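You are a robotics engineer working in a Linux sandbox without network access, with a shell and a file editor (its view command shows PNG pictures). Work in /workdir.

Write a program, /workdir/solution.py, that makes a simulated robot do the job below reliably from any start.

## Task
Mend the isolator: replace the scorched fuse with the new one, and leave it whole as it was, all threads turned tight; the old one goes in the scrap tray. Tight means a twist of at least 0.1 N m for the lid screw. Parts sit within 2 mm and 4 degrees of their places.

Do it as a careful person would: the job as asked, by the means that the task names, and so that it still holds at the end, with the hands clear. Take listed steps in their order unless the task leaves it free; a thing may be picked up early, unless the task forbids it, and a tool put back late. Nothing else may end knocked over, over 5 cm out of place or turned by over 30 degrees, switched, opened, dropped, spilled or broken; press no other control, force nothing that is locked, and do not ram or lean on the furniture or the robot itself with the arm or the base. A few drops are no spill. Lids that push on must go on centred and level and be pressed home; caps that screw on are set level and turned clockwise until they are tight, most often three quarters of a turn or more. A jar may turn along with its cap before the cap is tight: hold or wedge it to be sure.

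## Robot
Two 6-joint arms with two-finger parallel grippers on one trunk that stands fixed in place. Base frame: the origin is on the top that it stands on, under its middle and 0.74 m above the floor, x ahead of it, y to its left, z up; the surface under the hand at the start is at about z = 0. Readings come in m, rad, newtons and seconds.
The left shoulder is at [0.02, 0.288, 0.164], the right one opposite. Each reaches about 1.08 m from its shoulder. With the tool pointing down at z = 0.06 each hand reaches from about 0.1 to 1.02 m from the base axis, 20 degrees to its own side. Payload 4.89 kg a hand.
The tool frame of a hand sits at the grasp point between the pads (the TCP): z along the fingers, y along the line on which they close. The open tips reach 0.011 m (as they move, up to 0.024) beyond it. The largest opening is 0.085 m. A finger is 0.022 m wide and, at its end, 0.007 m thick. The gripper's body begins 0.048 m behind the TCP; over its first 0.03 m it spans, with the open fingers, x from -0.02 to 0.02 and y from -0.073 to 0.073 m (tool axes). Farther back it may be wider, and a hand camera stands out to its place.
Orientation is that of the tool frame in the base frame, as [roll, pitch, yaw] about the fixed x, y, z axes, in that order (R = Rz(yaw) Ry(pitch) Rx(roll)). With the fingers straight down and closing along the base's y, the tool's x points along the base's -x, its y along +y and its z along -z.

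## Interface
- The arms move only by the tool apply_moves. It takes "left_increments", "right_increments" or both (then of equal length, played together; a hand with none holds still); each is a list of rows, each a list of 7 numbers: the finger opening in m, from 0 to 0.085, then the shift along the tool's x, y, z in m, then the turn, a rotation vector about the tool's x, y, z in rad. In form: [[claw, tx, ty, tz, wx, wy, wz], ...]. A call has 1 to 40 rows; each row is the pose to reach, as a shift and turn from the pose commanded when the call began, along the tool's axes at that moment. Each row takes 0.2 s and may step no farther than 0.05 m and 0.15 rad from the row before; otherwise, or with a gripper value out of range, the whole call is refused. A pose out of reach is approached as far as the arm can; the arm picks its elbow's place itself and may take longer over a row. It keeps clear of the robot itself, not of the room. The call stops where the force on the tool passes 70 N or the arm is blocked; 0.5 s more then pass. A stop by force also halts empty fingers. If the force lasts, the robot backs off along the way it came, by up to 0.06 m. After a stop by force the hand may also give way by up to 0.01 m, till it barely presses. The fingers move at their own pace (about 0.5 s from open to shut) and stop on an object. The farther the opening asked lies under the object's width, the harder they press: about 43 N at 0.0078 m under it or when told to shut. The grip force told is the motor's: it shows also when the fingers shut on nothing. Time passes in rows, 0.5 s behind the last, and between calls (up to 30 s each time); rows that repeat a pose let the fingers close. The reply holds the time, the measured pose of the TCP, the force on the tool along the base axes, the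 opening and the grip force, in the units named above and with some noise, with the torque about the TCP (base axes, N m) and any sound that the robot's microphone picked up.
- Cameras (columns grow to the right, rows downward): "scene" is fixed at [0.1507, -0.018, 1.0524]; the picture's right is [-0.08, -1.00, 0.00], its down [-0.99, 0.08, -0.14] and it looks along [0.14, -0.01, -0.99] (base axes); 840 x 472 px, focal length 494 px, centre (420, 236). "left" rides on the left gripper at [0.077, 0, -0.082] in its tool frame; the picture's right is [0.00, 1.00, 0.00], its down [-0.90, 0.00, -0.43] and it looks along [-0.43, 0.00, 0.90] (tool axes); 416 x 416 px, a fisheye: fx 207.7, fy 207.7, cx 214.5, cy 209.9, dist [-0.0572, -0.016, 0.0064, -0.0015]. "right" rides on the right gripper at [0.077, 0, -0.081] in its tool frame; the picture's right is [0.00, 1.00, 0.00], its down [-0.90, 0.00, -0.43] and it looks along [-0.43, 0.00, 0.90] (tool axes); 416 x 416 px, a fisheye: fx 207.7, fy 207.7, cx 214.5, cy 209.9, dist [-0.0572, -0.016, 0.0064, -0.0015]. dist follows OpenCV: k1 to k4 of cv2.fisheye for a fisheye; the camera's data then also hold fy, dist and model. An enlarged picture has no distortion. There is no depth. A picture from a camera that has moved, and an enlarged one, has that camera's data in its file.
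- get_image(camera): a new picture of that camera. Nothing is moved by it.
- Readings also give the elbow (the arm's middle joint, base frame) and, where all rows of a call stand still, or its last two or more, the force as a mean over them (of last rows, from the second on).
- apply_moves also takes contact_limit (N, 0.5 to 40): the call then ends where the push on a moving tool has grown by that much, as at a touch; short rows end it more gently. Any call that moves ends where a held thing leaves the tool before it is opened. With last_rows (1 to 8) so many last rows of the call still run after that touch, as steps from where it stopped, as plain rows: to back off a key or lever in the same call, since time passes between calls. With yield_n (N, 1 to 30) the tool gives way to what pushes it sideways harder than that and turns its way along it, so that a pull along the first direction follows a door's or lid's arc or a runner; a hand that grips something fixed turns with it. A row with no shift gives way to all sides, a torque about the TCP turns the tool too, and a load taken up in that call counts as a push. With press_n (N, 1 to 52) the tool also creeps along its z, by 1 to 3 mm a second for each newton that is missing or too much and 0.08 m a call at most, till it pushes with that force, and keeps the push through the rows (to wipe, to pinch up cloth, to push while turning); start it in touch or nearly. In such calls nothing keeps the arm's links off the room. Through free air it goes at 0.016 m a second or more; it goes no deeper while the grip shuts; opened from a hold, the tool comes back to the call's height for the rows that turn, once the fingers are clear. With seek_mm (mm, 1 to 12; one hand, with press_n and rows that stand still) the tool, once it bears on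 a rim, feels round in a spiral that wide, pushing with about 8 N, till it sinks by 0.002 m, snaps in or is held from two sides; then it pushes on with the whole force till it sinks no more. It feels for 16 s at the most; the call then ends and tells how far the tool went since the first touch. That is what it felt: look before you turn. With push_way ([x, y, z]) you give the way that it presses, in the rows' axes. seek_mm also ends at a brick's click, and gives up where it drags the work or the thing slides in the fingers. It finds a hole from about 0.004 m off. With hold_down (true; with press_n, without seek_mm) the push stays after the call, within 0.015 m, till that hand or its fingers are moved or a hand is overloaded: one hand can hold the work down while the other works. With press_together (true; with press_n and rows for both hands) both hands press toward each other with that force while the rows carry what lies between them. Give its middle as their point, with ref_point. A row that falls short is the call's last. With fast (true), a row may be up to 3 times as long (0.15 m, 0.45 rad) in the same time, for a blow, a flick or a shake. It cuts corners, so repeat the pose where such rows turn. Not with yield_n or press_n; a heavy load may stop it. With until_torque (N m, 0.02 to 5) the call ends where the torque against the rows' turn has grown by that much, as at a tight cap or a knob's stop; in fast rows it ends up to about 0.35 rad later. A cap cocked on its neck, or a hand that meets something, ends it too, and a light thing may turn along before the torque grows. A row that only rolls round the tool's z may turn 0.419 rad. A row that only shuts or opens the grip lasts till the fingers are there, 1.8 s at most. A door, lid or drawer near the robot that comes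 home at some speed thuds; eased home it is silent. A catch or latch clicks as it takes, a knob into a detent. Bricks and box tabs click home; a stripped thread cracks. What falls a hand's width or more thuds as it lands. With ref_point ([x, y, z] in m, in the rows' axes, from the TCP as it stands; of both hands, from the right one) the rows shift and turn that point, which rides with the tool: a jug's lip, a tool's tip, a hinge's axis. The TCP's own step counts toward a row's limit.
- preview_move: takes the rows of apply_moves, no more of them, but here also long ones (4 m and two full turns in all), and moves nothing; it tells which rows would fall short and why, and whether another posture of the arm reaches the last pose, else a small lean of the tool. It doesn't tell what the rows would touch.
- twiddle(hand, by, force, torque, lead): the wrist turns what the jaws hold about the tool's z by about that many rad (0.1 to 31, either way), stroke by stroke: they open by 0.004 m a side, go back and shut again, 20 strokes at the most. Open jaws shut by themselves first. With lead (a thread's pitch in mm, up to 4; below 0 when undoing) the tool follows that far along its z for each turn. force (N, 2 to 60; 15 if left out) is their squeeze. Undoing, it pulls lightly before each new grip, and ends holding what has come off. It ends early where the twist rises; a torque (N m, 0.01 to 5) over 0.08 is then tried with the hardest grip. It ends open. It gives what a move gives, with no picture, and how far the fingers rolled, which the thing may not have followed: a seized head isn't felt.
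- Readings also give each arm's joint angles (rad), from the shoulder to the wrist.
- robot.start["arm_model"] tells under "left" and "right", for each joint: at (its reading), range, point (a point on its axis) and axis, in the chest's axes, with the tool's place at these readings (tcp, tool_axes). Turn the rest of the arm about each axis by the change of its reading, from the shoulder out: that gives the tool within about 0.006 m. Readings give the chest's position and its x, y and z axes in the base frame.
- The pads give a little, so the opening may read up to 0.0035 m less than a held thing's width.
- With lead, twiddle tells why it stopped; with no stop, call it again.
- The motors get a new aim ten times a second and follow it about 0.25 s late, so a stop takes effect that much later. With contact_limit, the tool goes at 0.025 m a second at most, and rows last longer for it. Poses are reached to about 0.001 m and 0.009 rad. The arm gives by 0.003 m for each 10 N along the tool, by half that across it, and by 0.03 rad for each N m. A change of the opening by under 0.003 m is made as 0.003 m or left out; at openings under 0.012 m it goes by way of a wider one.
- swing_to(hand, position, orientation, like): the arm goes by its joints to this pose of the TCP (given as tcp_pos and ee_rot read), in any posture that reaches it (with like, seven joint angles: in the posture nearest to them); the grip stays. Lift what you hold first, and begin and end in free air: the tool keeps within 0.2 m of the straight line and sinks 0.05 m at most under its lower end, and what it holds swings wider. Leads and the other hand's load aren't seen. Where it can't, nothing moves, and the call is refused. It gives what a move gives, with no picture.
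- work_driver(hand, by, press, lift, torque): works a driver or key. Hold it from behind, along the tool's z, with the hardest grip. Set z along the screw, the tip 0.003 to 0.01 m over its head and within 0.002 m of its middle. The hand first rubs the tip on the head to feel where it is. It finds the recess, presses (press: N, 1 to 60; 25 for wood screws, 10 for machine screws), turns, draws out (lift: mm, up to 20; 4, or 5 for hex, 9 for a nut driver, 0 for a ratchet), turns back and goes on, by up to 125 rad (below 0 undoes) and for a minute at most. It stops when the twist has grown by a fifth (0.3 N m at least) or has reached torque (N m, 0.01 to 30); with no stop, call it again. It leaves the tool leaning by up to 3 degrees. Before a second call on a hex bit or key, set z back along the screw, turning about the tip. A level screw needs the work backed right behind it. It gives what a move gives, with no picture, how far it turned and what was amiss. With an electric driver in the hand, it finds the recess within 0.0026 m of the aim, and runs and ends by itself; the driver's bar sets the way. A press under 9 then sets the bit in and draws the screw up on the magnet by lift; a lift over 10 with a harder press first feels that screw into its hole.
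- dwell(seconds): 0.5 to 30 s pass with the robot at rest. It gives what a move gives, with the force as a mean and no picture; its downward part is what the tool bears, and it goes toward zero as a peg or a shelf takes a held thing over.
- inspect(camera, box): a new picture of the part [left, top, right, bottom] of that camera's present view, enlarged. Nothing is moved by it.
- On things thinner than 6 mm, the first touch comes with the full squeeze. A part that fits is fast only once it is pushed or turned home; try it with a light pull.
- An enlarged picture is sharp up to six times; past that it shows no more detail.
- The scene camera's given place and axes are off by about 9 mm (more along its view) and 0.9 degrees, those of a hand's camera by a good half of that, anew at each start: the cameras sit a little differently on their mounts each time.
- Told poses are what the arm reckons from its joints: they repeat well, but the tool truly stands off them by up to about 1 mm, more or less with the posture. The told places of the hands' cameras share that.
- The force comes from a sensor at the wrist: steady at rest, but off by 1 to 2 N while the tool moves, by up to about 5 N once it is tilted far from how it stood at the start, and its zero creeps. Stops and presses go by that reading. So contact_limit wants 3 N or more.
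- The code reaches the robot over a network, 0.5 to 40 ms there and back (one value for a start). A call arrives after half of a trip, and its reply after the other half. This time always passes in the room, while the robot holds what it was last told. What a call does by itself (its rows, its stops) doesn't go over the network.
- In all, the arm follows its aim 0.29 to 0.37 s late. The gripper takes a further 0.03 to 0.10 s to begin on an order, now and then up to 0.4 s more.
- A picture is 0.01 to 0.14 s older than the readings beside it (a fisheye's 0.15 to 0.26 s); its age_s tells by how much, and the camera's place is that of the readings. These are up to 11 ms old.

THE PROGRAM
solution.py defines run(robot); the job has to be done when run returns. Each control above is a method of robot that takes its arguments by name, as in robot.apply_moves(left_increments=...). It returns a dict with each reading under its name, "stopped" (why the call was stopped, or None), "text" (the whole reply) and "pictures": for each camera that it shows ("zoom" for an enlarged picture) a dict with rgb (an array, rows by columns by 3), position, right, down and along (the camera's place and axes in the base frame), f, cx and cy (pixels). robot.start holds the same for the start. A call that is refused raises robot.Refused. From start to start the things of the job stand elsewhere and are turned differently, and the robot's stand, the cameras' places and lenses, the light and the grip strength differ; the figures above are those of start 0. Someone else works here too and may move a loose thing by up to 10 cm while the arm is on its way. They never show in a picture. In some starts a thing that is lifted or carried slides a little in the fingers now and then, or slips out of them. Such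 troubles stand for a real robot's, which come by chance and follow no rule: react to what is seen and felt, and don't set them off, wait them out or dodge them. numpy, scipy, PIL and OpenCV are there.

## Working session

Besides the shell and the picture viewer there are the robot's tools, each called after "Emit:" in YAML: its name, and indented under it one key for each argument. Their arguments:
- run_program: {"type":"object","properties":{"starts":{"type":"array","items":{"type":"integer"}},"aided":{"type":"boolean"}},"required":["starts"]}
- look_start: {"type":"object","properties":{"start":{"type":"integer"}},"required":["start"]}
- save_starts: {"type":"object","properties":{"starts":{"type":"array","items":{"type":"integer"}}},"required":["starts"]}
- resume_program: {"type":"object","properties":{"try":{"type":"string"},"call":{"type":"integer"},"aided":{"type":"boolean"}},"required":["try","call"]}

Start 0 reads:
time: 0.0
left_tcp_pos: [0.5444, 0.1347, 0.2955]
left_ee_rot: [-3.141, 0.0, 3.14]
left_ft_force: [0.0, -0.1, -0.1]
left_moment: [0.01, 0.0, -0.01]
left_finger_gap: 0.0852
left_grasp_force: 0.0
left_joint angles: [0.291, 0.134, 0.0, 1.559, 1.693, 1.571, 0.29]
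left_elbow: [0.1121, 0.397, 0.5852]
right_tcp_pos: [0.5335, -0.2802, 0.3137]
right_ee_rot: [-3.141, 0.0, 3.14]
right_ft_force: [0.0, 0.1, -0.1]
right_moment: [-0.01, -0.01, -0.01]
right_finger_gap: 0.0852
right_grasp_force: 0.0
right_joint angles: [0.012, -0.037, 0.0, 1.691, 1.655, 1.571, 0.014]
right_elbow: [0.044, -0.413, 0.5892]
chest position: [-0.0, -0.0002, 0.164]
chest axes: [[1.0, -0.0004, 0.0], [0.0004, 1.0, 0.0], [0.0, 0.0, 1.0]]
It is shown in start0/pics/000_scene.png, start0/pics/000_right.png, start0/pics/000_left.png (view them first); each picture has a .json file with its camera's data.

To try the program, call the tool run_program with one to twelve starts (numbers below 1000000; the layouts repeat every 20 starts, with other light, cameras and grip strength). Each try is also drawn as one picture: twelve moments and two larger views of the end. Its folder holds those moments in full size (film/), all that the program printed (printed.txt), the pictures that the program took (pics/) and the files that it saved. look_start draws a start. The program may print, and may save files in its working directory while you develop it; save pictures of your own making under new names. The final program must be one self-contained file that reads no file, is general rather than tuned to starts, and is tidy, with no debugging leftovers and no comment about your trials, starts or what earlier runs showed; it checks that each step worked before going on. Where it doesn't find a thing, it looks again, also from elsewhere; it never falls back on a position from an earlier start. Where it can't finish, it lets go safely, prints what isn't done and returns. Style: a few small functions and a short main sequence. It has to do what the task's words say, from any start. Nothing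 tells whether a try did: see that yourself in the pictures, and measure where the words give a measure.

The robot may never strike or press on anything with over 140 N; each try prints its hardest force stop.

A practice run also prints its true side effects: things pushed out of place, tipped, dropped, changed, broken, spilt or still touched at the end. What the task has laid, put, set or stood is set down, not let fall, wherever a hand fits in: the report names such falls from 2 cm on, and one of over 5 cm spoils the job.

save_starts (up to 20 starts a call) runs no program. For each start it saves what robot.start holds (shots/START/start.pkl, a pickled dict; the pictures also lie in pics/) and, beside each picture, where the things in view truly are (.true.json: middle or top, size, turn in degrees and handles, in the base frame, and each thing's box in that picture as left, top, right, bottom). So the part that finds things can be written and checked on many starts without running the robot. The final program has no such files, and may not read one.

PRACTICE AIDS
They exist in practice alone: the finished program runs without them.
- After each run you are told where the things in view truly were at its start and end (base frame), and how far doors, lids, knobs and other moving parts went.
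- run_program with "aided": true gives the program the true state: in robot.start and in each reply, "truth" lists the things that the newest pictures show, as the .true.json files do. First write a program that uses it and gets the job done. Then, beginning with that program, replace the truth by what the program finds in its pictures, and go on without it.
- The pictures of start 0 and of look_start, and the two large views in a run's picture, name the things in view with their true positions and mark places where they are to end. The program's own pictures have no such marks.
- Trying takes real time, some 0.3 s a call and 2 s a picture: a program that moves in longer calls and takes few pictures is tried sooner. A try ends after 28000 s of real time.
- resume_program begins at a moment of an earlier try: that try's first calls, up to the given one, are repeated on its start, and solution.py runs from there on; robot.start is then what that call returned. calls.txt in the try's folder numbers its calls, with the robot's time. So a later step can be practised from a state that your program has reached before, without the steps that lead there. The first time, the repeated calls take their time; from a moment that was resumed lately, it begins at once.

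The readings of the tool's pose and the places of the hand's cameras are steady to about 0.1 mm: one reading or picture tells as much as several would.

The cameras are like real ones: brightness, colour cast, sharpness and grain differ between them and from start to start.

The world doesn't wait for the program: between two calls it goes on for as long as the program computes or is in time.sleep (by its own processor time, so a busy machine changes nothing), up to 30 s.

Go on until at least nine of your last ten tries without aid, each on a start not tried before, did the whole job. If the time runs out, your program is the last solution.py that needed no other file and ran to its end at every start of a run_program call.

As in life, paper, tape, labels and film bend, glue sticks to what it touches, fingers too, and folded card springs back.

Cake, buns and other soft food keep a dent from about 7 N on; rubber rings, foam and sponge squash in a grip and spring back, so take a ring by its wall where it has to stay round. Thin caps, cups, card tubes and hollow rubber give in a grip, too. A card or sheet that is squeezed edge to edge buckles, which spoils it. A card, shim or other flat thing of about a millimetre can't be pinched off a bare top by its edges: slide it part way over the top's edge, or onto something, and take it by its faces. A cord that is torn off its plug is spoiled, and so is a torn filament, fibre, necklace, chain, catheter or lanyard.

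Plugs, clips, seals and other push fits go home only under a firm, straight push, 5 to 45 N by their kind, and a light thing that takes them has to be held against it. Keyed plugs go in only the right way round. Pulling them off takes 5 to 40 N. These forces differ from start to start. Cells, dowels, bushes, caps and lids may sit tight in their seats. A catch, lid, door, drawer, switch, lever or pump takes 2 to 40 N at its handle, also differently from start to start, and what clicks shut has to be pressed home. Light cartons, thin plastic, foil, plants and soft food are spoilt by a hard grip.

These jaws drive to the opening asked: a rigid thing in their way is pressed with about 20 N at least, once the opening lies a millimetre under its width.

```bash
cd /workdir; ls -laR . | head -50; cat start0/pics/*.json; nproc; free -g; python3 -V
```

```text
.:
total 16
drwxr-xr-x  4 agent agent 4096 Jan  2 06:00 .
drwxr-xr-x 22 root  root  4096 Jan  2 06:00 ..
drwxr-xr-x  2 agent agent 4096 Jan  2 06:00 pics
drwxr-xr-x  3 agent agent 4096 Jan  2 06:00 start0

./pics:
total 8
drwxr-xr-x 2 agent agent 4096 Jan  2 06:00 .
drwxr-xr-x 4 agent agent 4096 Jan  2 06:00 ..

./start0:
total 12
drwxr-xr-x 3 agent agent 4096 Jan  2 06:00 .
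drwxr-xr-x 4 agent agent 4096 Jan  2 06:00 ..
drwxr-xr-x 2 agent agent 4096 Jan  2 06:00 pics

./start0/pics:
total 976
drwxr-xr-x 2 agent agent   4096 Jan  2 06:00 .
drwxr-xr-x 3 agent agent   4096 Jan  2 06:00 ..
-rw-r--r-- 1 agent agent    269 Jan  1  1970 000_left.json
-rw-r--r-- 1 agent agent 218961 Jan  1  1970 000_left.png
-rw-r--r-- 1 agent agent    274 Jan  1  1970 000_right.json
-rw-r--r-- 1 agent agent 230717 Jan  1  1970 000_right.png
-rw-r--r-- 1 agent agent    199 Jan  1  1970 000_scene.json
-rw-r--r-- 1 agent agent 523631 Jan  1  1970 000_scene.png
{"position": [0.4683, 0.1353, 0.3786], "right": [0.003, 1.0, -0.0028], "down": [0.9028, -0.0016, 0.43], "along": [0.43, -0.0038, -0.9028], "f": 207.7, "cx": 214.5, "cy": 209.9, "fy": 207.7, "dist": [-0.0572, -0.016, 0.0064, -0.0015], "model": "fisheye", "age_s": 0.191}{"position": [0.4568, -0.2818, 0.3949], "right": [0.0025, 1.0, -0.0022], "down": [0.9026, -0.0014, 0.4305], "along": [0.4305, -0.0031, -0.9026], "f": 207.7, "cx": 214.5, "cy": 209.9, "fy": 207.7, "dist": [-0.0572, -0.016, 0.0064, -0.0015], "model": "fisheye", "age_s": 0.23}{"position": [0.1507, -0.018, 1.0524], "right": [-0.0837, -0.9965, 0.0], "down": [-0.9867, 0.0828, -0.1402], "along": [0.1397, -0.0117, -0.9901], "f": 494.2, "cx": 420.0, "cy": 236.0, "age_s": 0.132}2
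               total        used        free      shared  buff/cache   available
Mem:               3           0           3           0           0           3
Swap:              0           0           0
Python 3.13.15
```

View /workdir/start0/pics/000_scene.png

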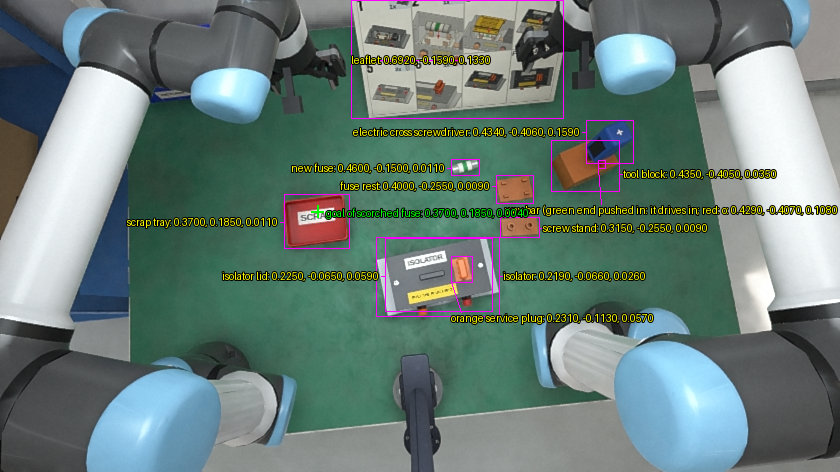

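View /workdir/start0/pics/000_right.png

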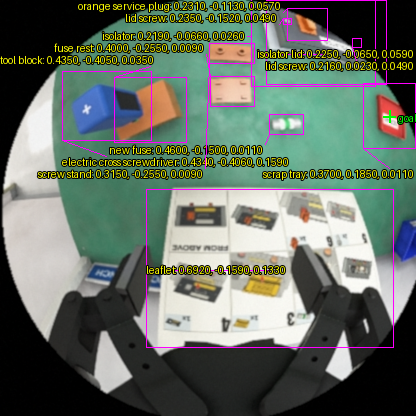

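View /workdir/start0/pics/000_left.png

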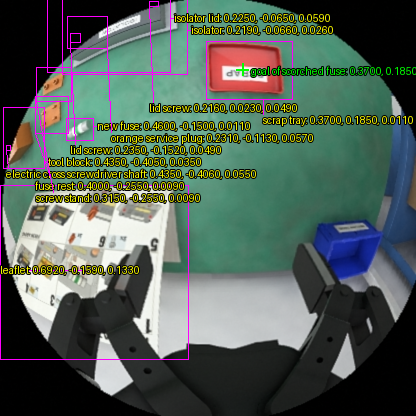

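Emit:
save_starts:
  starts: [0,1,2,3,4,5,6,7,8,9,10,11,12,13,14,15,16,17,18,19]

```text
shots/0: start.pkl, pics/000_scene.true.json, pics/000_right.true.json, pics/000_left.true.json
shots/1: start.pkl, pics/000_scene.true.json, pics/000_right.true.json, pics/000_left.true.json
shots/2: start.pkl, pics/000_scene.true.json, pics/000_right.true.json, pics/000_left.true.json
shots/3: start.pkl, pics/000_scene.true.json, pics/000_right.true.json, pics/000_left.true.json
shots/4: start.pkl, pics/000_scene.true.json, pics/000_right.true.json, pics/000_left.true.json
shots/5: start.pkl, pics/000_scene.true.json, pics/000_right.true.json, pics/000_left.true.json
shots/6: start.pkl, pics/000_scene.true.json, pics/000_right.true.json, pics/000_left.true.json
shots/7: start.pkl, pics/000_scene.true.json, pics/000_right.true.json, pics/000_left.true.json
shots/8: start.pkl, pics/000_scene.true.json, pics/000_right.true.json, pics/000_left.true.json
shots/9: start.pkl, pics/000_scene.true.json, pics/000_right.true.json, pics/000_left.true.json
shots/10: start.pkl, pics/000_scene.true.json, pics/000_right.true.json, pics/000_left.true.json
shots/11: start.pkl, pics/000_scene.true.json, pics/000_right.true.json, pics/000_left.true.json
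shots/12: start.pkl, pics/000_scene.true.json, pics/000_right.true.json, pics/000_left.true.json
shots/13: start.pkl, pics/000_scene.true.json, pics/000_right.true.json, pics/000_left.true.json
shots/14: start.pkl, pics/000_scene.true.json, pics/000_right.true.json, pics/000_left.true.json
shots/15: start.pkl, pics/000_scene.true.json, pics/000_right.true.json, pics/000_left.true.json
shots/16: start.pkl, pics/000_scene.true.json, pics/000_right.true.json, pics/000_left.true.json
shots/17: start.pkl, pics/000_scene.true.json, pics/000_right.true.json, pics/000_left.true.json
shots/18: start.pkl, pics/000_scene.true.json, pics/000_right.true.json, pics/000_left.true.json
shots/19: start.pkl, pics/000_scene.true.json, pics/000_right.true.json, pics/000_left.true.json
```

```bash
cd /workdir; ls -R shots/0; cat shots/0/pics/000_scene.true.json; echo; python3 -c "
import pickle
s=pickle.load(open('shots/0/start.pkl','rb'))
for k,v in s.items():
    if k=='pictures':
        for c,p in v.items(): print(c,{a:(b if a!='rgb' else b.shape) for a,b in p.items()})
    else: print(k,repr(v))
"; pip list 2>/dev/null
```

```text
shots/0:
pics
start.pkl

shots/0/pics:
000_left.json
000_left.png
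000_left.true.json
000_right.json
000_right.png
000_right.true.json
000_scene.json
000_scene.png
000_scene.true.json
{"time_s": 0.0, "things": [{"name": "isolator", "centre": [0.219, -0.066, 0.026], "size": [0.244, 0.137, 0.052], "yaw": -84.0, "tilt": 0, "foot_top_z": [0.0, 0.052], "box": [376, 237, 499, 316]}, {"name": "isolator lid", "centre": [0.225, -0.065, 0.059], "size": [0.2, 0.11, 0.026], "yaw": -84.0, "tilt": 0, "foot_top_z": [0.046, 0.072], "box": [385, 238, 492, 311]}, {"name": "new fuse", "centre": [0.46, -0.15, 0.011], "size": [0.058, 0.022, 0.022], "yaw": -80.0, "tilt": 0, "foot_top_z": [0.0, 0.022], "box": [451, 159, 479, 175]}, {"name": "lid screw", "centre": [0.216, 0.023, 0.049], "size": [0.011, 0.011, 0.022], "yaw": -84.0, "tilt": 0, "foot_top_z": [0.038, 0.06]}, {"name": "lid screw", "centre": [0.235, -0.152, 0.049], "size": [0.011, 0.011, 0.022], "yaw": -84.0, "tilt": 0, "foot_top_z": [0.038, 0.06]}, {"name": "orange service plug", "centre": [0.231, -0.113, 0.057], "size": [0.034, 0.048, 0.054], "yaw": -84.0, "tilt": 0, "foot_top_z": [0.03, 0.084], "box": [451, 256, 472, 282]}, {"name": "scrap", "top": [0.37, 0.185, 0.004], "size": [0.124, 0.094], "yaw": -88.0}, {"name": "electric cross screwdriver", "centre": [0.434, -0.406, 0.159], "size": [0.042, 0.042, 0.134], "yaw": -72.0, "tilt": 0, "foot_top_z": [0.092, 0.226], "box": [586, 120, 633, 163]}, {"name": "way bar (green end pushed in: it drives in; red: o", "centre": [0.429, -0.407, 0.108], "moves": "slides", "axis": [-0.95, -0.31, -0.01], "now": 0.005, "shut_open": [-0.005, 0.005], "box": [598, 160, 605, 168]}, {"name": "leaflet", "centre": [0.692, -0.159, 0.133], "size": [0.42, 0.193, 0.265], "yaw": -90.0, "tilt": 0, "foot_top_z": [0.0, 0.265], "box": [351, 0, 563, 118]}, {"name": "electric cross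 screwdriver shaft", "centre": [0.435, -0.406, 0.055], "moves": "turns", "axis": [-0.01, 0.0, 1.0], "pivot": [0.435, -0.405, 0.006], "now": -0.0, "shut_open": [0.0, 360.0]}, {"name": "tool block", "centre": [0.435, -0.405, 0.035], "size": [0.105, 0.07, 0.07], "yaw": -72.0, "tilt": 0, "foot_top_z": [0.0, 0.07], "box": [551, 140, 619, 191]}, {"name": "fuse rest", "centre": [0.4, -0.255, 0.009], "size": [0.076, 0.052, 0.017], "yaw": -87.0, "tilt": 0, "foot_top_z": [0.0, 0.017], "box": [496, 175, 533, 203]}, {"name": "scrap tray", "centre": [0.37, 0.185, 0.011], "size": [0.13, 0.1, 0.022], "yaw": -88.0, "tilt": 0, "foot_top_z": [0.0, 0.022], "box": [284, 194, 349, 248]}, {"name": "screw stand", "centre": [0.315, -0.255, 0.009], "size": [0.08, 0.04, 0.017], "yaw": -92.0, "tilt": 0, "foot_top_z": [0.0, 0.017], "box": [500, 217, 539, 237]}]}
stopped None
text 'time: 0.0\nleft_tcp_pos: [0.5444, 0.1347, 0.2955]\nleft_ee_rot: [-3.141, 0.0, 3.14]\nleft_ft_force: [0.0, -0.1, -0.1]\nleft_moment: [0.01, 0.0, -0.01]\nleft_finger_gap: 0.0852\nleft_grasp_force: 0.0\nleft_joint angles: [0.291, 0.134, 0.0, 1.559, 1.693, 1.571, 0.29]\nleft_elbow: [0.1121, 0.397, 0.5852]\nright_tcp_pos: [0.5335, -0.2802, 0.3137]\nright_ee_rot: [-3.141, 0.0, 3.14]\nright_ft_force: [0.0, 0.1, -0.1]\nright_moment: [-0.01, -0.01, -0.01]\nright_finger_gap: 0.0852\nright_grasp_force: 0.0\nright_joint angles: [0.012, -0.037, 0.0, 1.691, 1.655, 1.571, 0.014]\nright_elbow: [0.044, -0.413, 0.5892]\nchest position: [-0.0, -0.0002, 0.164]\nchest axes: [[1.0, -0.0004, 0.0], [0.0004, 1.0, 0.0], [0.0, 0.0, 1.0]]'
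time 0.0
left_tcp_pos [0.5444, 0.1347, 0.2955]
left_ee_rot [-3.141, 0.0, 3.14]
left_ft_force [0.0, -0.1, -0.1]
left_moment [0.01, 0.0, -0.01]
left_finger_gap 0.0852
left_grasp_force 0.0
left_joint angles [0.291, 0.134, 0.0, 1.559, 1.693, 1.571, 0.29]
left_elbow [0.1121, 0.397, 0.5852]
right_tcp_pos [0.5335, -0.2802, 0.3137]
right_ee_rot [-3.141, 0.0, 3.14]
right_ft_force [0.0, 0.1, -0.1]
right_moment [-0.01, -0.01, -0.01]
right_finger_gap 0.0852
right_grasp_force 0.0
right_joint angles [0.012, -0.037, 0.0, 1.691, 1.655, 1.571, 0.014]
right_elbow [0.044, -0.413, 0.5892]
chest position [-0.0, -0.0002, 0.164]
chest axes [[1.0, -0.0004, 0.0], [0.0004, 1.0, 0.0], [0.0, 0.0, 1.0]]
scene {'position': array([ 0.1507, -0.018 ,  1.0524]), 'right': array([-0.0837, -0.9965,  0.    ]), 'down': array([-0.9867,  0.0828, -0.1402]), 'along': array([ 0.1397, -0.0117, -0.9901]), 'f': 494.2, 'cx': 420.0, 'cy': 236.0, 'age_s': 0.132, 'rgb': (472, 840, 3)}
right {'position': array([ 0.4568, -0.2818,  0.3949]), 'right': array([ 0.0025,  1.    , -0.0022]), 'down': array([ 0.9026, -0.0014,  0.4305]), 'along': array([ 0.4305, -0.0031, -0.9026]), 'f': 207.7, 'cx': 214.5, 'cy': 209.9, 'fy': 207.7, 'dist': array([-0.0572, -0.016 ,  0.0064, -0.0015]), 'model': 'fisheye', 'age_s': 0.23, 'rgb': (416, 416, 3)}
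left {'position': array([0.4683, 0.1353, 0.3786]), 'right': array([ 0.003 ,  1.    , -0.0028]), 'down': array([ 0.9028, -0.0016,  0.43  ]), 'along': array([ 0.43  , -0.0038, -0.9028]), 'f': 207.7, 'cx': 214.5, 'cy': 209.9, 'fy': 207.7, 'dist': array([-0.0572, -0.016 ,  0.0064, -0.0015]), 'model': 'fisheye', 'age_s': 0.191, 'rgb': (416, 416, 3)}
arm_model {'left': {'at': [0.29112, 0.13369, 0.00017, 1.5584, 1.69227, 1.5701, 0.2899], 'range': [[-2.96706, 2.96706], [-1.65806, 1.95477], [0.0, 0.0], [0.03491, 2.86234], [-1.15192, 4.76475], [-2.96706, 2.96706], [-3.05433, 3.05433]], 'point': [[0.06, 0.42, 0.0], [0.0204, 0.2878, 0.0], [0.0204, 0.2878, 0.0], [0.1123, 0.397, 0.4212], [0.485, 0.2854, 0.3738], [0.4486, 0.1637, 0.3738], [0.5444, 0.1349, 0.2738]], 'axis': [[0.0, 0.0, -1.0], [0.287, 0.9579, 0.0], [0.0, 0.0, 0.0], [0.287, 0.9579, 0.0], [-0.287, -0.9579, 0.0], [0.9579, -0.287, 0.0001], [0.0001, 0.0006, 1.0]], 'slides': [False, False, False, False, False, False, False], 'tcp': [0.5443, 0.1349, 0.1317], 'tool_axes': [[-1.0, 0.0012, 0.0001], [0.0012, 1.0, -0.0006], [-0.0001, -0.0006, -1.0]]}, 'right': {'at': [0.01274, -0.0363, 0.0, 1.69087, 1.65492, 1.5708, 0.01344], 'range': [[-2.96706, 2.96706], [-1.65806, 1.95477], [0.0, 0.0], [0.03491, 2.86234], [-1.15192, 4.76475], [-2.96706, 2.96706], [-3.05433, 3.05433]], 'point': [[0.06, -0.42, 0.0], [0.0582, -0.282, 0.0], [0.0582, -0.282, 0.0], [0.0445, -0.4132, 0.4248], [0.4351, -0.4082, 0.3919], [0.4335, -0.2812, 0.3919], [0.5335, -0.28, 0.292]], 'axis': [[0.0, 0.0, 1.0], [-0.0127, 0.9999, 0.0], [0.0, 0.0, 0.0], [-0.0127, 0.9999, 0.0], [0.0127, -0.9999, 0.0], [-0.9999, -0.0127, -0.0002], [0.0002, 0.0001, -1.0]], 'slides': [False, False, False, False, False, False, False], 'tcp': [0.5335, -0.2799, 0.1499], 'tool_axes': [[-1.0, 0.0006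, -0.0002], [0.0006, 1.0, 0.0001], [0.0002, 0.0001, -1.0]]}}
```

```bash
cd /workdir; python3 -c "
from PIL import Image
ims=[Image.open(f'shots/{i}/pics/000_scene.png') for i in range(20)]
for k in range(0,20,10):
    W=Image.new('RGB',(2*840,5*472))
    for j in range(10):
        W.paste(ims[k+j],((j%2)*840,(j//2)*472))
    W.save(f'/tmp/m{k}.png')
"
```

```text
(no output)
```

View /tmp/m0.png

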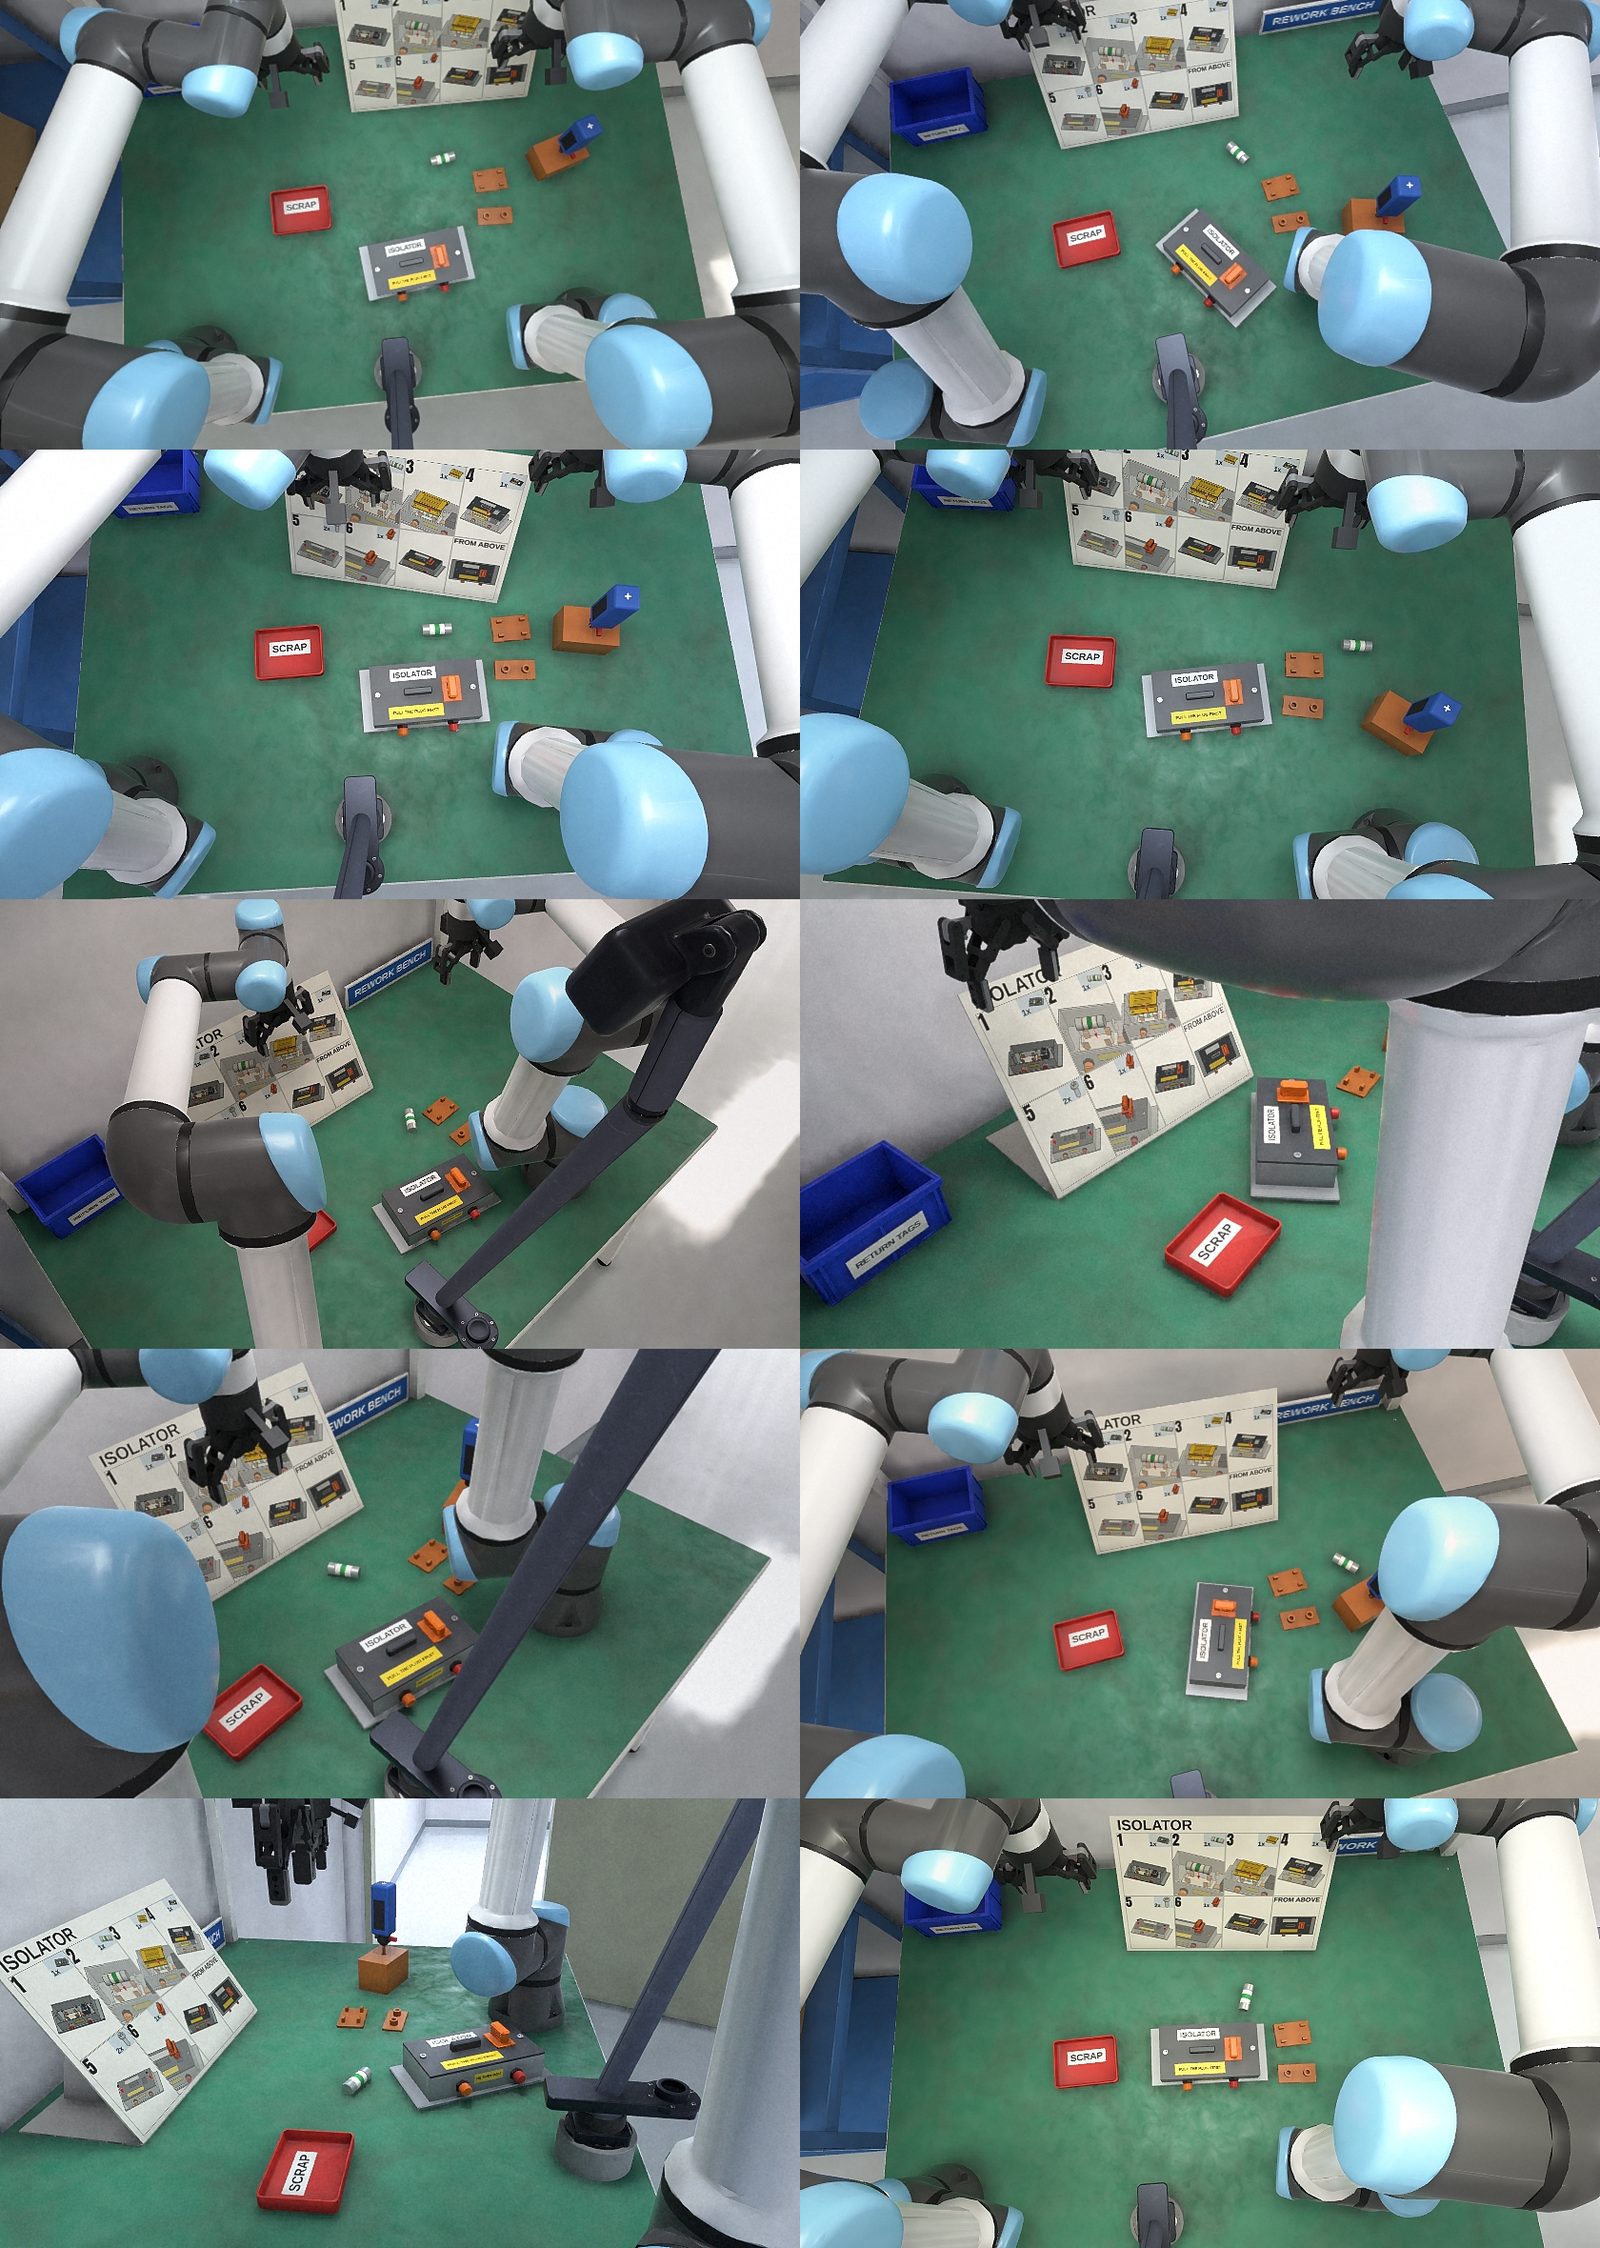

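View /tmp/m10.png

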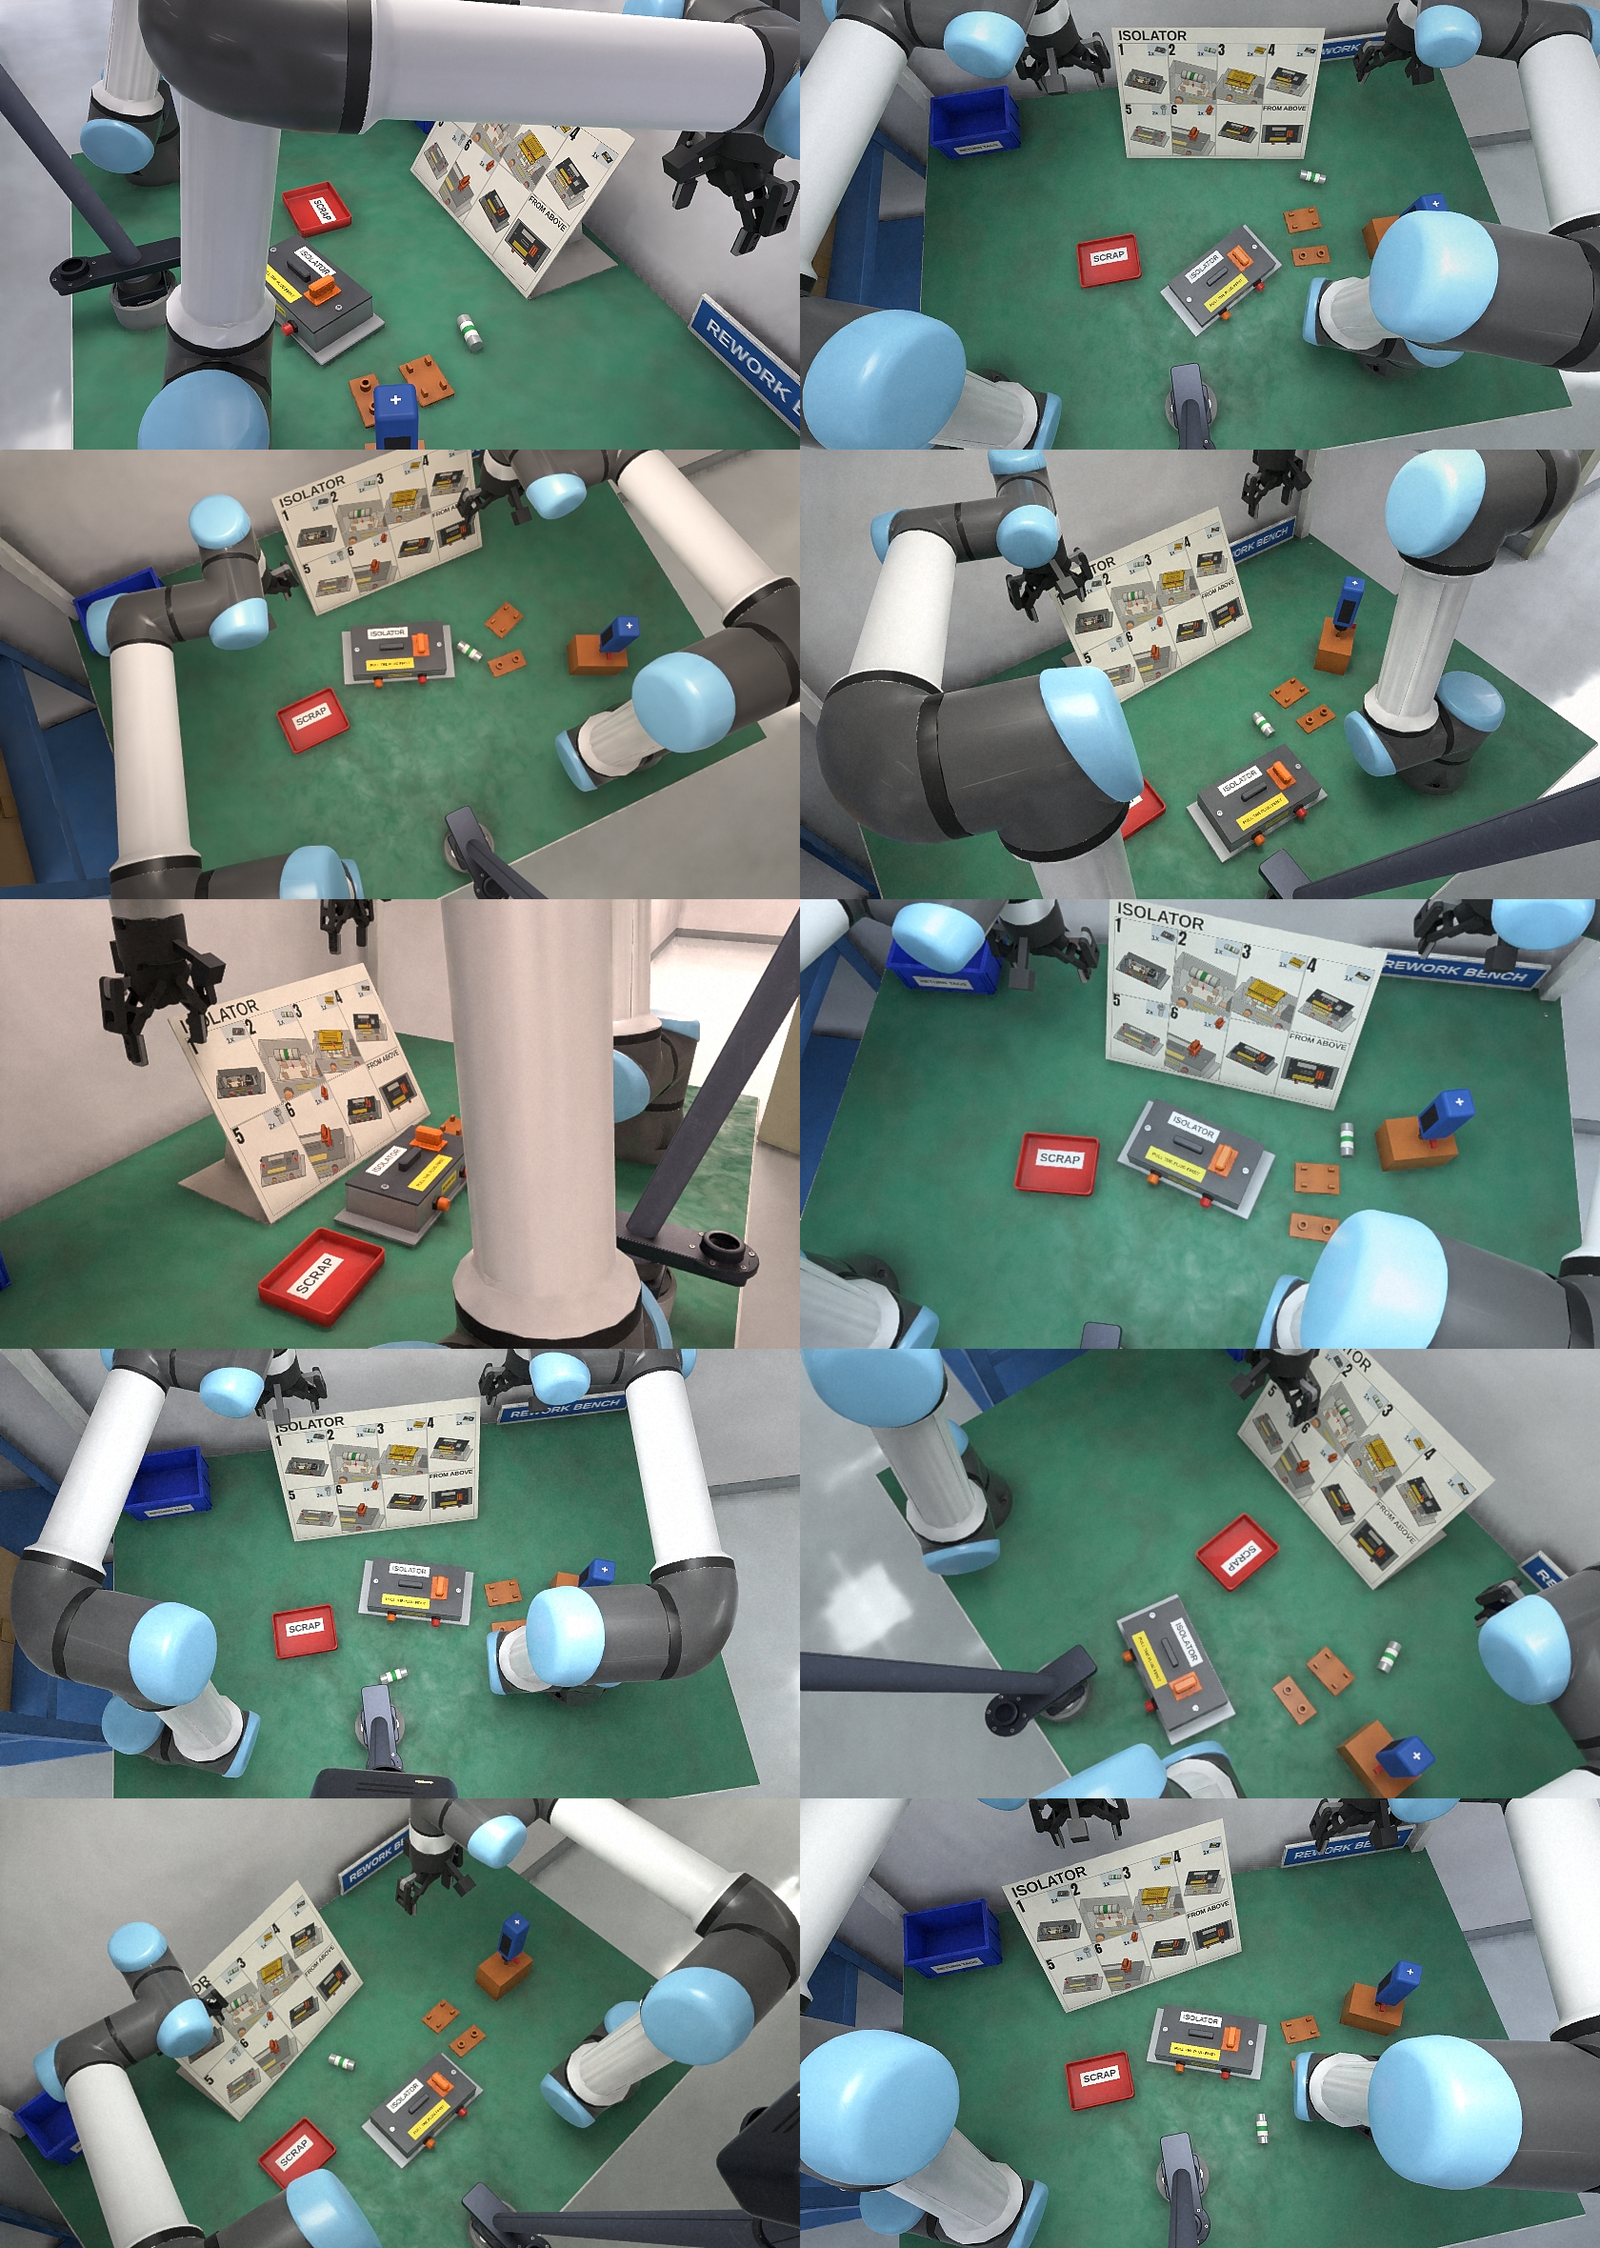

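```bash
cd /workdir; python3 -c "
import json,pickle,numpy as np
for i in range(20):
    T={}
    for c in ['scene','left','right']:
        for t in json.load(open(f'shots/{i}/pics/000_{c}.true.json'))['things']:
            T[t['name']]=t
    s=pickle.load(open(f'shots/{i}/start.pkl','rb'))
    o=f'{i:2d} '
    for n in ['isolator lid','new fuse','electric cross screwdriver','tool block','fuse rest','screw stand','scrap tray','leaflet']:
        t=T.get(n)
        o+=f'|{n[:4]} '+('%.3f %.3f %4d'%(t['centre'][0],t['centre'][1],t['yaw']) if t else '-')
    print(o)
    w=[t for n,t in T.items() if n.startswith('way')]
    print('    ',[(t['now'],t['axis']) for t in w], s['arm_model']['left']['point'][0],s['arm_model']['right']['point'][0], s['left_tcp_pos'],s['right_tcp_pos'],s['chest position'] if 'chest position' in s else '', T['isolator']['foot_top_z'],T['isolator']['size'], [n for n in T if n not in ['isolator lid','new fuse','electric cross screwdriver','tool block','fuse rest','screw stand','scrap tray','leaflet','isolator','lid screw','orange service plug','scrap','electric cross screwdriver shaft'] and not n.startswith('way')])
"; python3 -c "import numpy,scipy,cv2,PIL;print(numpy.__version__,scipy.__version__,cv2.__version__,PIL.__version__)"; python3 -c "import matplotlib"
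```

```text
 0 |isol 0.225 -0.065  -84|new  0.460 -0.150  -80|elec 0.434 -0.406  -72|tool 0.435 -0.405  -72|fuse 0.400 -0.255  -87|scre 0.315 -0.255  -92|scra 0.370 0.185  -88|leaf 0.692 -0.159  -90
     [(0.005, [-0.95, -0.31, -0.01])] [0.06, 0.42, 0.0] [0.06, -0.42, 0.0] [0.5444, 0.1347, 0.2955] [0.5335, -0.2802, 0.3137] [-0.0, -0.0002, 0.164] [0.0, 0.052] [0.244, 0.137, 0.052] []
 1 |isol 0.205 -0.120 -149|new  0.450 -0.232   31|elec 0.219 -0.465 -105|tool 0.220 -0.465 -105|fuse 0.350 -0.305  -87|scre 0.265 -0.305  -92|scra 0.320 0.135  -88|leaf 0.645 -0.050  -90
     [(0.005, [-0.96, 0.27, -0.01])] [0.06, 0.42, 0.0] [0.06, -0.42, 0.0] [0.6394, 0.104, 0.2495] [0.4279, -0.4627, 0.2819] [0.0, -0.0, 0.1641] [0.0, 0.052] [0.244, 0.137, 0.052] ['return tags bin']
 2 |isol 0.222 -0.123  -88|new  0.354 -0.157   90|elec 0.327 -0.441  -98|tool 0.328 -0.441  -98|fuse 0.350 -0.305  -87|scre 0.265 -0.305  -92|scra 0.320 0.135  -88|leaf 0.541 -0.096 -102
     [(0.005, [-0.99, 0.15, -0.01])] [0.06, 0.42, 0.0] [0.06, -0.42, 0.0] [0.4746, -0.0019, 0.2966] [0.4931, -0.3528, 0.2788] [0.0001, -0.0001, 0.1642] [0.0, 0.052] [0.244, 0.137, 0.052] []
 3 |isol 0.314 -0.066  -79|new  0.447 -0.357   90|elec 0.290 -0.429 -119|tool 0.291 -0.429 -119|fuse 0.400 -0.255  -87|scre 0.315 -0.255  -92|scra 0.370 0.185  -88|leaf 0.663 0.014  -93
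     [(0.005, [-0.88, 0.48, -0.01])] [0.06, 0.42, 0.0] [0.06, -0.42, 0.0] [0.5963, 0.2045, 0.2471] [0.5222, -0.2067, 0.3424] [0.0, 0.0002, 0.164] [0.0, 0.052] [0.244, 0.137, 0.052] ['return tags bin']
 4 |isol 0.176 -0.167 -103|new  0.372 -0.278  -36|elec 0.205 -0.509  -89|tool 0.206 -0.509  -89|fuse 0.350 -0.355  -87|scre 0.265 -0.355  -92|scra 0.320 0.085  -88|leaf 0.615 -0.080  -93
     [(0.005, [-1.0, -0.01, -0.01])] [0.06, 0.42, 0.0] [0.06, -0.42, 0.0] [0.5532, -0.0941, 0.2603] [0.4579, -0.5026, 0.2664] [-0.0001, -0.0001, 0.1639] [0.0, 0.052] [0.244, 0.137, 0.052] []
 5 |isol 0.358 -0.092  -56|new  0.155 -0.167 -105|elec 0.325 -0.479  -93|tool 0.326 -0.479  -93|fuse 0.350 -0.305  -87|scre 0.265 -0.305  -92|scra 0.320 0.135  -88|leaf 0.624 -0.009  -96
     [(0.005, [-1.0, 0.05, -0.01])] [0.06, 0.42, 0.0] [0.06, -0.42, 0.0] [0.5753, 0.1888, 0.3139] [0.5341, -0.351, 0.3193] [-0.0001, -0.0001, 0.164] [0.0, 0.052] [0.244, 0.137, 0.052] ['return tags bin']
 6 |isol 0.160 -0.145 -102|new  0.385 -0.212 -149|elec 0.310 -0.480  -72|tool 0.311 -0.480  -72|fuse 0.300 -0.355  -87|scre -|scra 0.270 0.085  -88|leaf 0.594 -0.159  -91
     [(0.005, [-0.95, -0.31, -0.01])] [0.06, 0.42, 0.0] [0.06, -0.42, 0.0] [0.384, -0.0595, 0.2989] [0.4737, -0.5982, 0.3348] [-0.0001, 0.0001, 0.1638] [0.0, 0.052] [0.244, 0.137, 0.052] []
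 7 |isol 0.310 -0.131  -19|new  0.411 -0.443 -136|elec 0.306 -0.442  -73|tool 0.307 -0.442  -73|fuse 0.400 -0.305  -87|scre -|scra 0.370 0.135  -88|leaf 0.655 -0.124  -91
     [] [0.06, 0.42, 0.0] [0.06, -0.42, 0.0] [0.5547, 0.0843, 0.3515] [0.634, -0.4746, 0.2832] [-0.0001, 0.0001, 0.1641] [0.0, 0.052] [0.244, 0.137, 0.052] []
 8 |isol 0.166 -0.178 -152|new  0.347 -0.125   67|elec 0.364 -0.539 -110|tool 0.365 -0.539 -110|fuse 0.400 -0.355  -87|scre 0.315 -0.355  -92|scra 0.370 0.085  -88|leaf 0.700 -0.155  -92
     [(0.005, [-0.94, 0.33, -0.01])] [0.06, 0.42, 0.0] [0.06, -0.42, 0.0] [0.3886, -0.0029, 0.3556] [0.5079, -0.5457, 0.2501] [0.0001, 0.0002, 0.164] [0.0, 0.052] [0.244, 0.137, 0.052] []
 9 |isol 0.318 -0.123  -91|new  0.436 -0.213  161|elec -|tool -|fuse 0.350 -0.305  -87|scre -|scra 0.320 0.135  -88|leaf 0.646 -0.176  -94
     [] [0.06, 0.42, 0.0] [0.06, -0.42, 0.0] [0.5505, 0.1091, 0.3217] [0.616, -0.396, 0.2903] [-0.0002, -0.0, 0.1641] [0.0, 0.052] [0.244, 0.137, 0.052] ['return tags bin']
10 |isol 0.237 -0.090  -71|new  0.446 -0.255  -97|elec 0.238 -0.466 -109|tool -|fuse 0.350 -0.305  -87|scre -|scra 0.320 0.135  -88|leaf 0.652 -0.007  -87
     [] [0.06, 0.42, 0.0] [0.06, -0.42, 0.0] [0.6389, 0.1019, 0.2552] [0.6512, -0.4198, 0.2851] [-0.0001, -0.0, 0.1639] [0.0, 0.052] [0.244, 0.137, 0.052] ['return tags bin']
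11 |isol 0.244 -0.101  -59|new  0.448 -0.350   66|elec 0.270 -0.484  -91|tool 0.271 -0.485  -91|fuse 0.350 -0.305  -87|scre 0.265 -0.305  -92|scra 0.320 0.135  -88|leaf 0.629 -0.151  -99
     [(0.005, [-1.0, 0.01, -0.01])] [0.06, 0.42, 0.0] [0.06, -0.42, 0.0] [0.5482, 0.1179, 0.3321] [0.5252, -0.4544, 0.2658] [-0.0, -0.0, 0.1641] [0.0, 0.052] [0.244, 0.137, 0.052] ['return tags bin']
12 |isol 0.432 -0.041 -110|new  0.373 -0.189   30|elec 0.244 -0.431 -114|tool 0.245 -0.432 -114|fuse 0.410 -0.295  -68|scre 0.315 -0.255  -92|scra 0.370 0.185  -88|leaf 0.689 -0.122  -90
     [(0.005, [-0.91, 0.41, -0.01])] [0.06, 0.42, 0.0] [0.06, -0.42, 0.0] [0.5304, 0.1819, 0.3019] [0.5523, -0.2882, 0.263] [-0.0, -0.0, 0.1639] [0.0, 0.052] [0.244, 0.137, 0.052] ['return tags bin']
13 |isol 0.189 -0.080  -93|new  0.314 -0.200   -4|elec 0.375 -0.461  -52|tool 0.376 -0.461  -52|fuse 0.350 -0.305  -87|scre -|scra 0.320 0.135  -88|leaf 0.641 -0.149  -88
     [(0.005, [-0.79, -0.61, -0.01])] [0.06, 0.42, 0.0] [0.06, -0.42, 0.0] [0.6141, 0.0709, 0.2685] [0.6342, -0.4512, 0.267] [-0.0, -0.0002, 0.1639] [0.0, 0.052] [0.244, 0.137, 0.052] ['return tags bin']
14 |isol 0.319 -0.090  -88|new  -|elec -|tool -|fuse 0.350 -0.305  -87|scre -|scra 0.320 0.135  -88|leaf 0.527 -0.136  -94
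     [] [0.06, 0.42, 0.0] [0.06, -0.42, 0.0] [0.5487, 0.1123, 0.2509] [0.6369, -0.4122, 0.2803] [0.0001, -0.0001, 0.1639] [0.0, 0.052] [0.244, 0.137, 0.052] ['return tags bin']
15 |isol 0.360 -0.097 -108|new  0.422 -0.352 -177|elec 0.421 -0.460  -77|tool 0.422 -0.460  -77|fuse 0.350 -0.305  -87|scre -|scra 0.320 0.135  -88|leaf 0.598 -0.131  -97
     [(0.005, [-0.97, -0.23, -0.01])] [0.06, 0.42, 0.0] [0.06, -0.42, 0.0] [0.5446, 0.1341, 0.2544] [0.5707, -0.4158, 0.3552] [-0.0002, -0.0001, 0.1639] [0.0, 0.052] [0.244, 0.137, 0.052] ['return tags bin']
16 |isol 0.275 -0.115 -105|new  0.101 -0.041  -80|elec 0.211 -0.453 -109|tool -|fuse 0.250 -0.305  -87|scre -|scra -|leaf 0.528 -0.070  -90
     [(0.005, [-0.95, 0.32, -0.01])] [0.06, 0.42, 0.0] [0.06, -0.42, 0.0] [0.5538, 0.0878, 0.3447] [0.5221, -0.3259, 0.3453] [0.0, 0.0, 0.1638] [0.0, 0.052] [0.244, 0.137, 0.052] []
17 |isol 0.183 -0.081 -102|new  0.498 -0.300 -158|elec 0.351 -0.413  -91|tool 0.352 -0.413  -91|fuse 0.400 -0.255  -87|scre 0.315 -0.255  -92|scra 0.407 0.022 -176|leaf 0.665 0.020  -91
     [(0.005, [-1.0, 0.02, -0.01])] [0.06, 0.42, 0.0] [0.06, -0.42, 0.0] [0.5475, 0.1221, 0.254] [0.4946, -0.3717, 0.3473] [-0.0, -0.0002, 0.1641] [0.0, 0.052] [0.244, 0.137, 0.052] []
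18 |isol 0.268 -0.072  -89|new  0.465 -0.016   27|elec 0.371 -0.430  -92|tool 0.372 -0.431  -92|fuse 0.400 -0.255  -87|scre 0.315 -0.255  -92|scra 0.370 0.185  -88|leaf 0.644 0.038  -80
     [(0.005, [-1.0, 0.04, -0.01])] [0.06, 0.42, 0.0] [0.06, -0.42, 0.0] [0.5904, 0.1902, 0.2539] [0.4827, -0.2848, 0.3333] [-0.0, -0.0, 0.164] [0.0, 0.052] [0.244, 0.137, 0.052] ['return tags bin']
19 |isol 0.258 -0.101 -111|new  0.059 -0.172  172|elec 0.253 -0.456 -118|tool 0.254 -0.457 -118|fuse 0.250 -0.305  -87|scre 0.165 -0.305  -92|scra -|leaf 0.518 0.001  -80
     [(0.005, [-0.88, 0.47, -0.01])] [0.06, 0.42, 0.0] [0.06, -0.42, 0.0] [0.559, 0.0469, 0.3274] [0.4718, -0.3832, 0.315] [-0.0002, -0.0001, 0.164] [0.0, 0.052] [0.244, 0.137, 0.052] []
2.3.5 1.16.1 4.12.0 12.3.0Traceback (most recent call last):
  File "<string>", line 1, in <module>
    import matplotlib
ModuleNotFoundError: No module named 'matplotlib'
```

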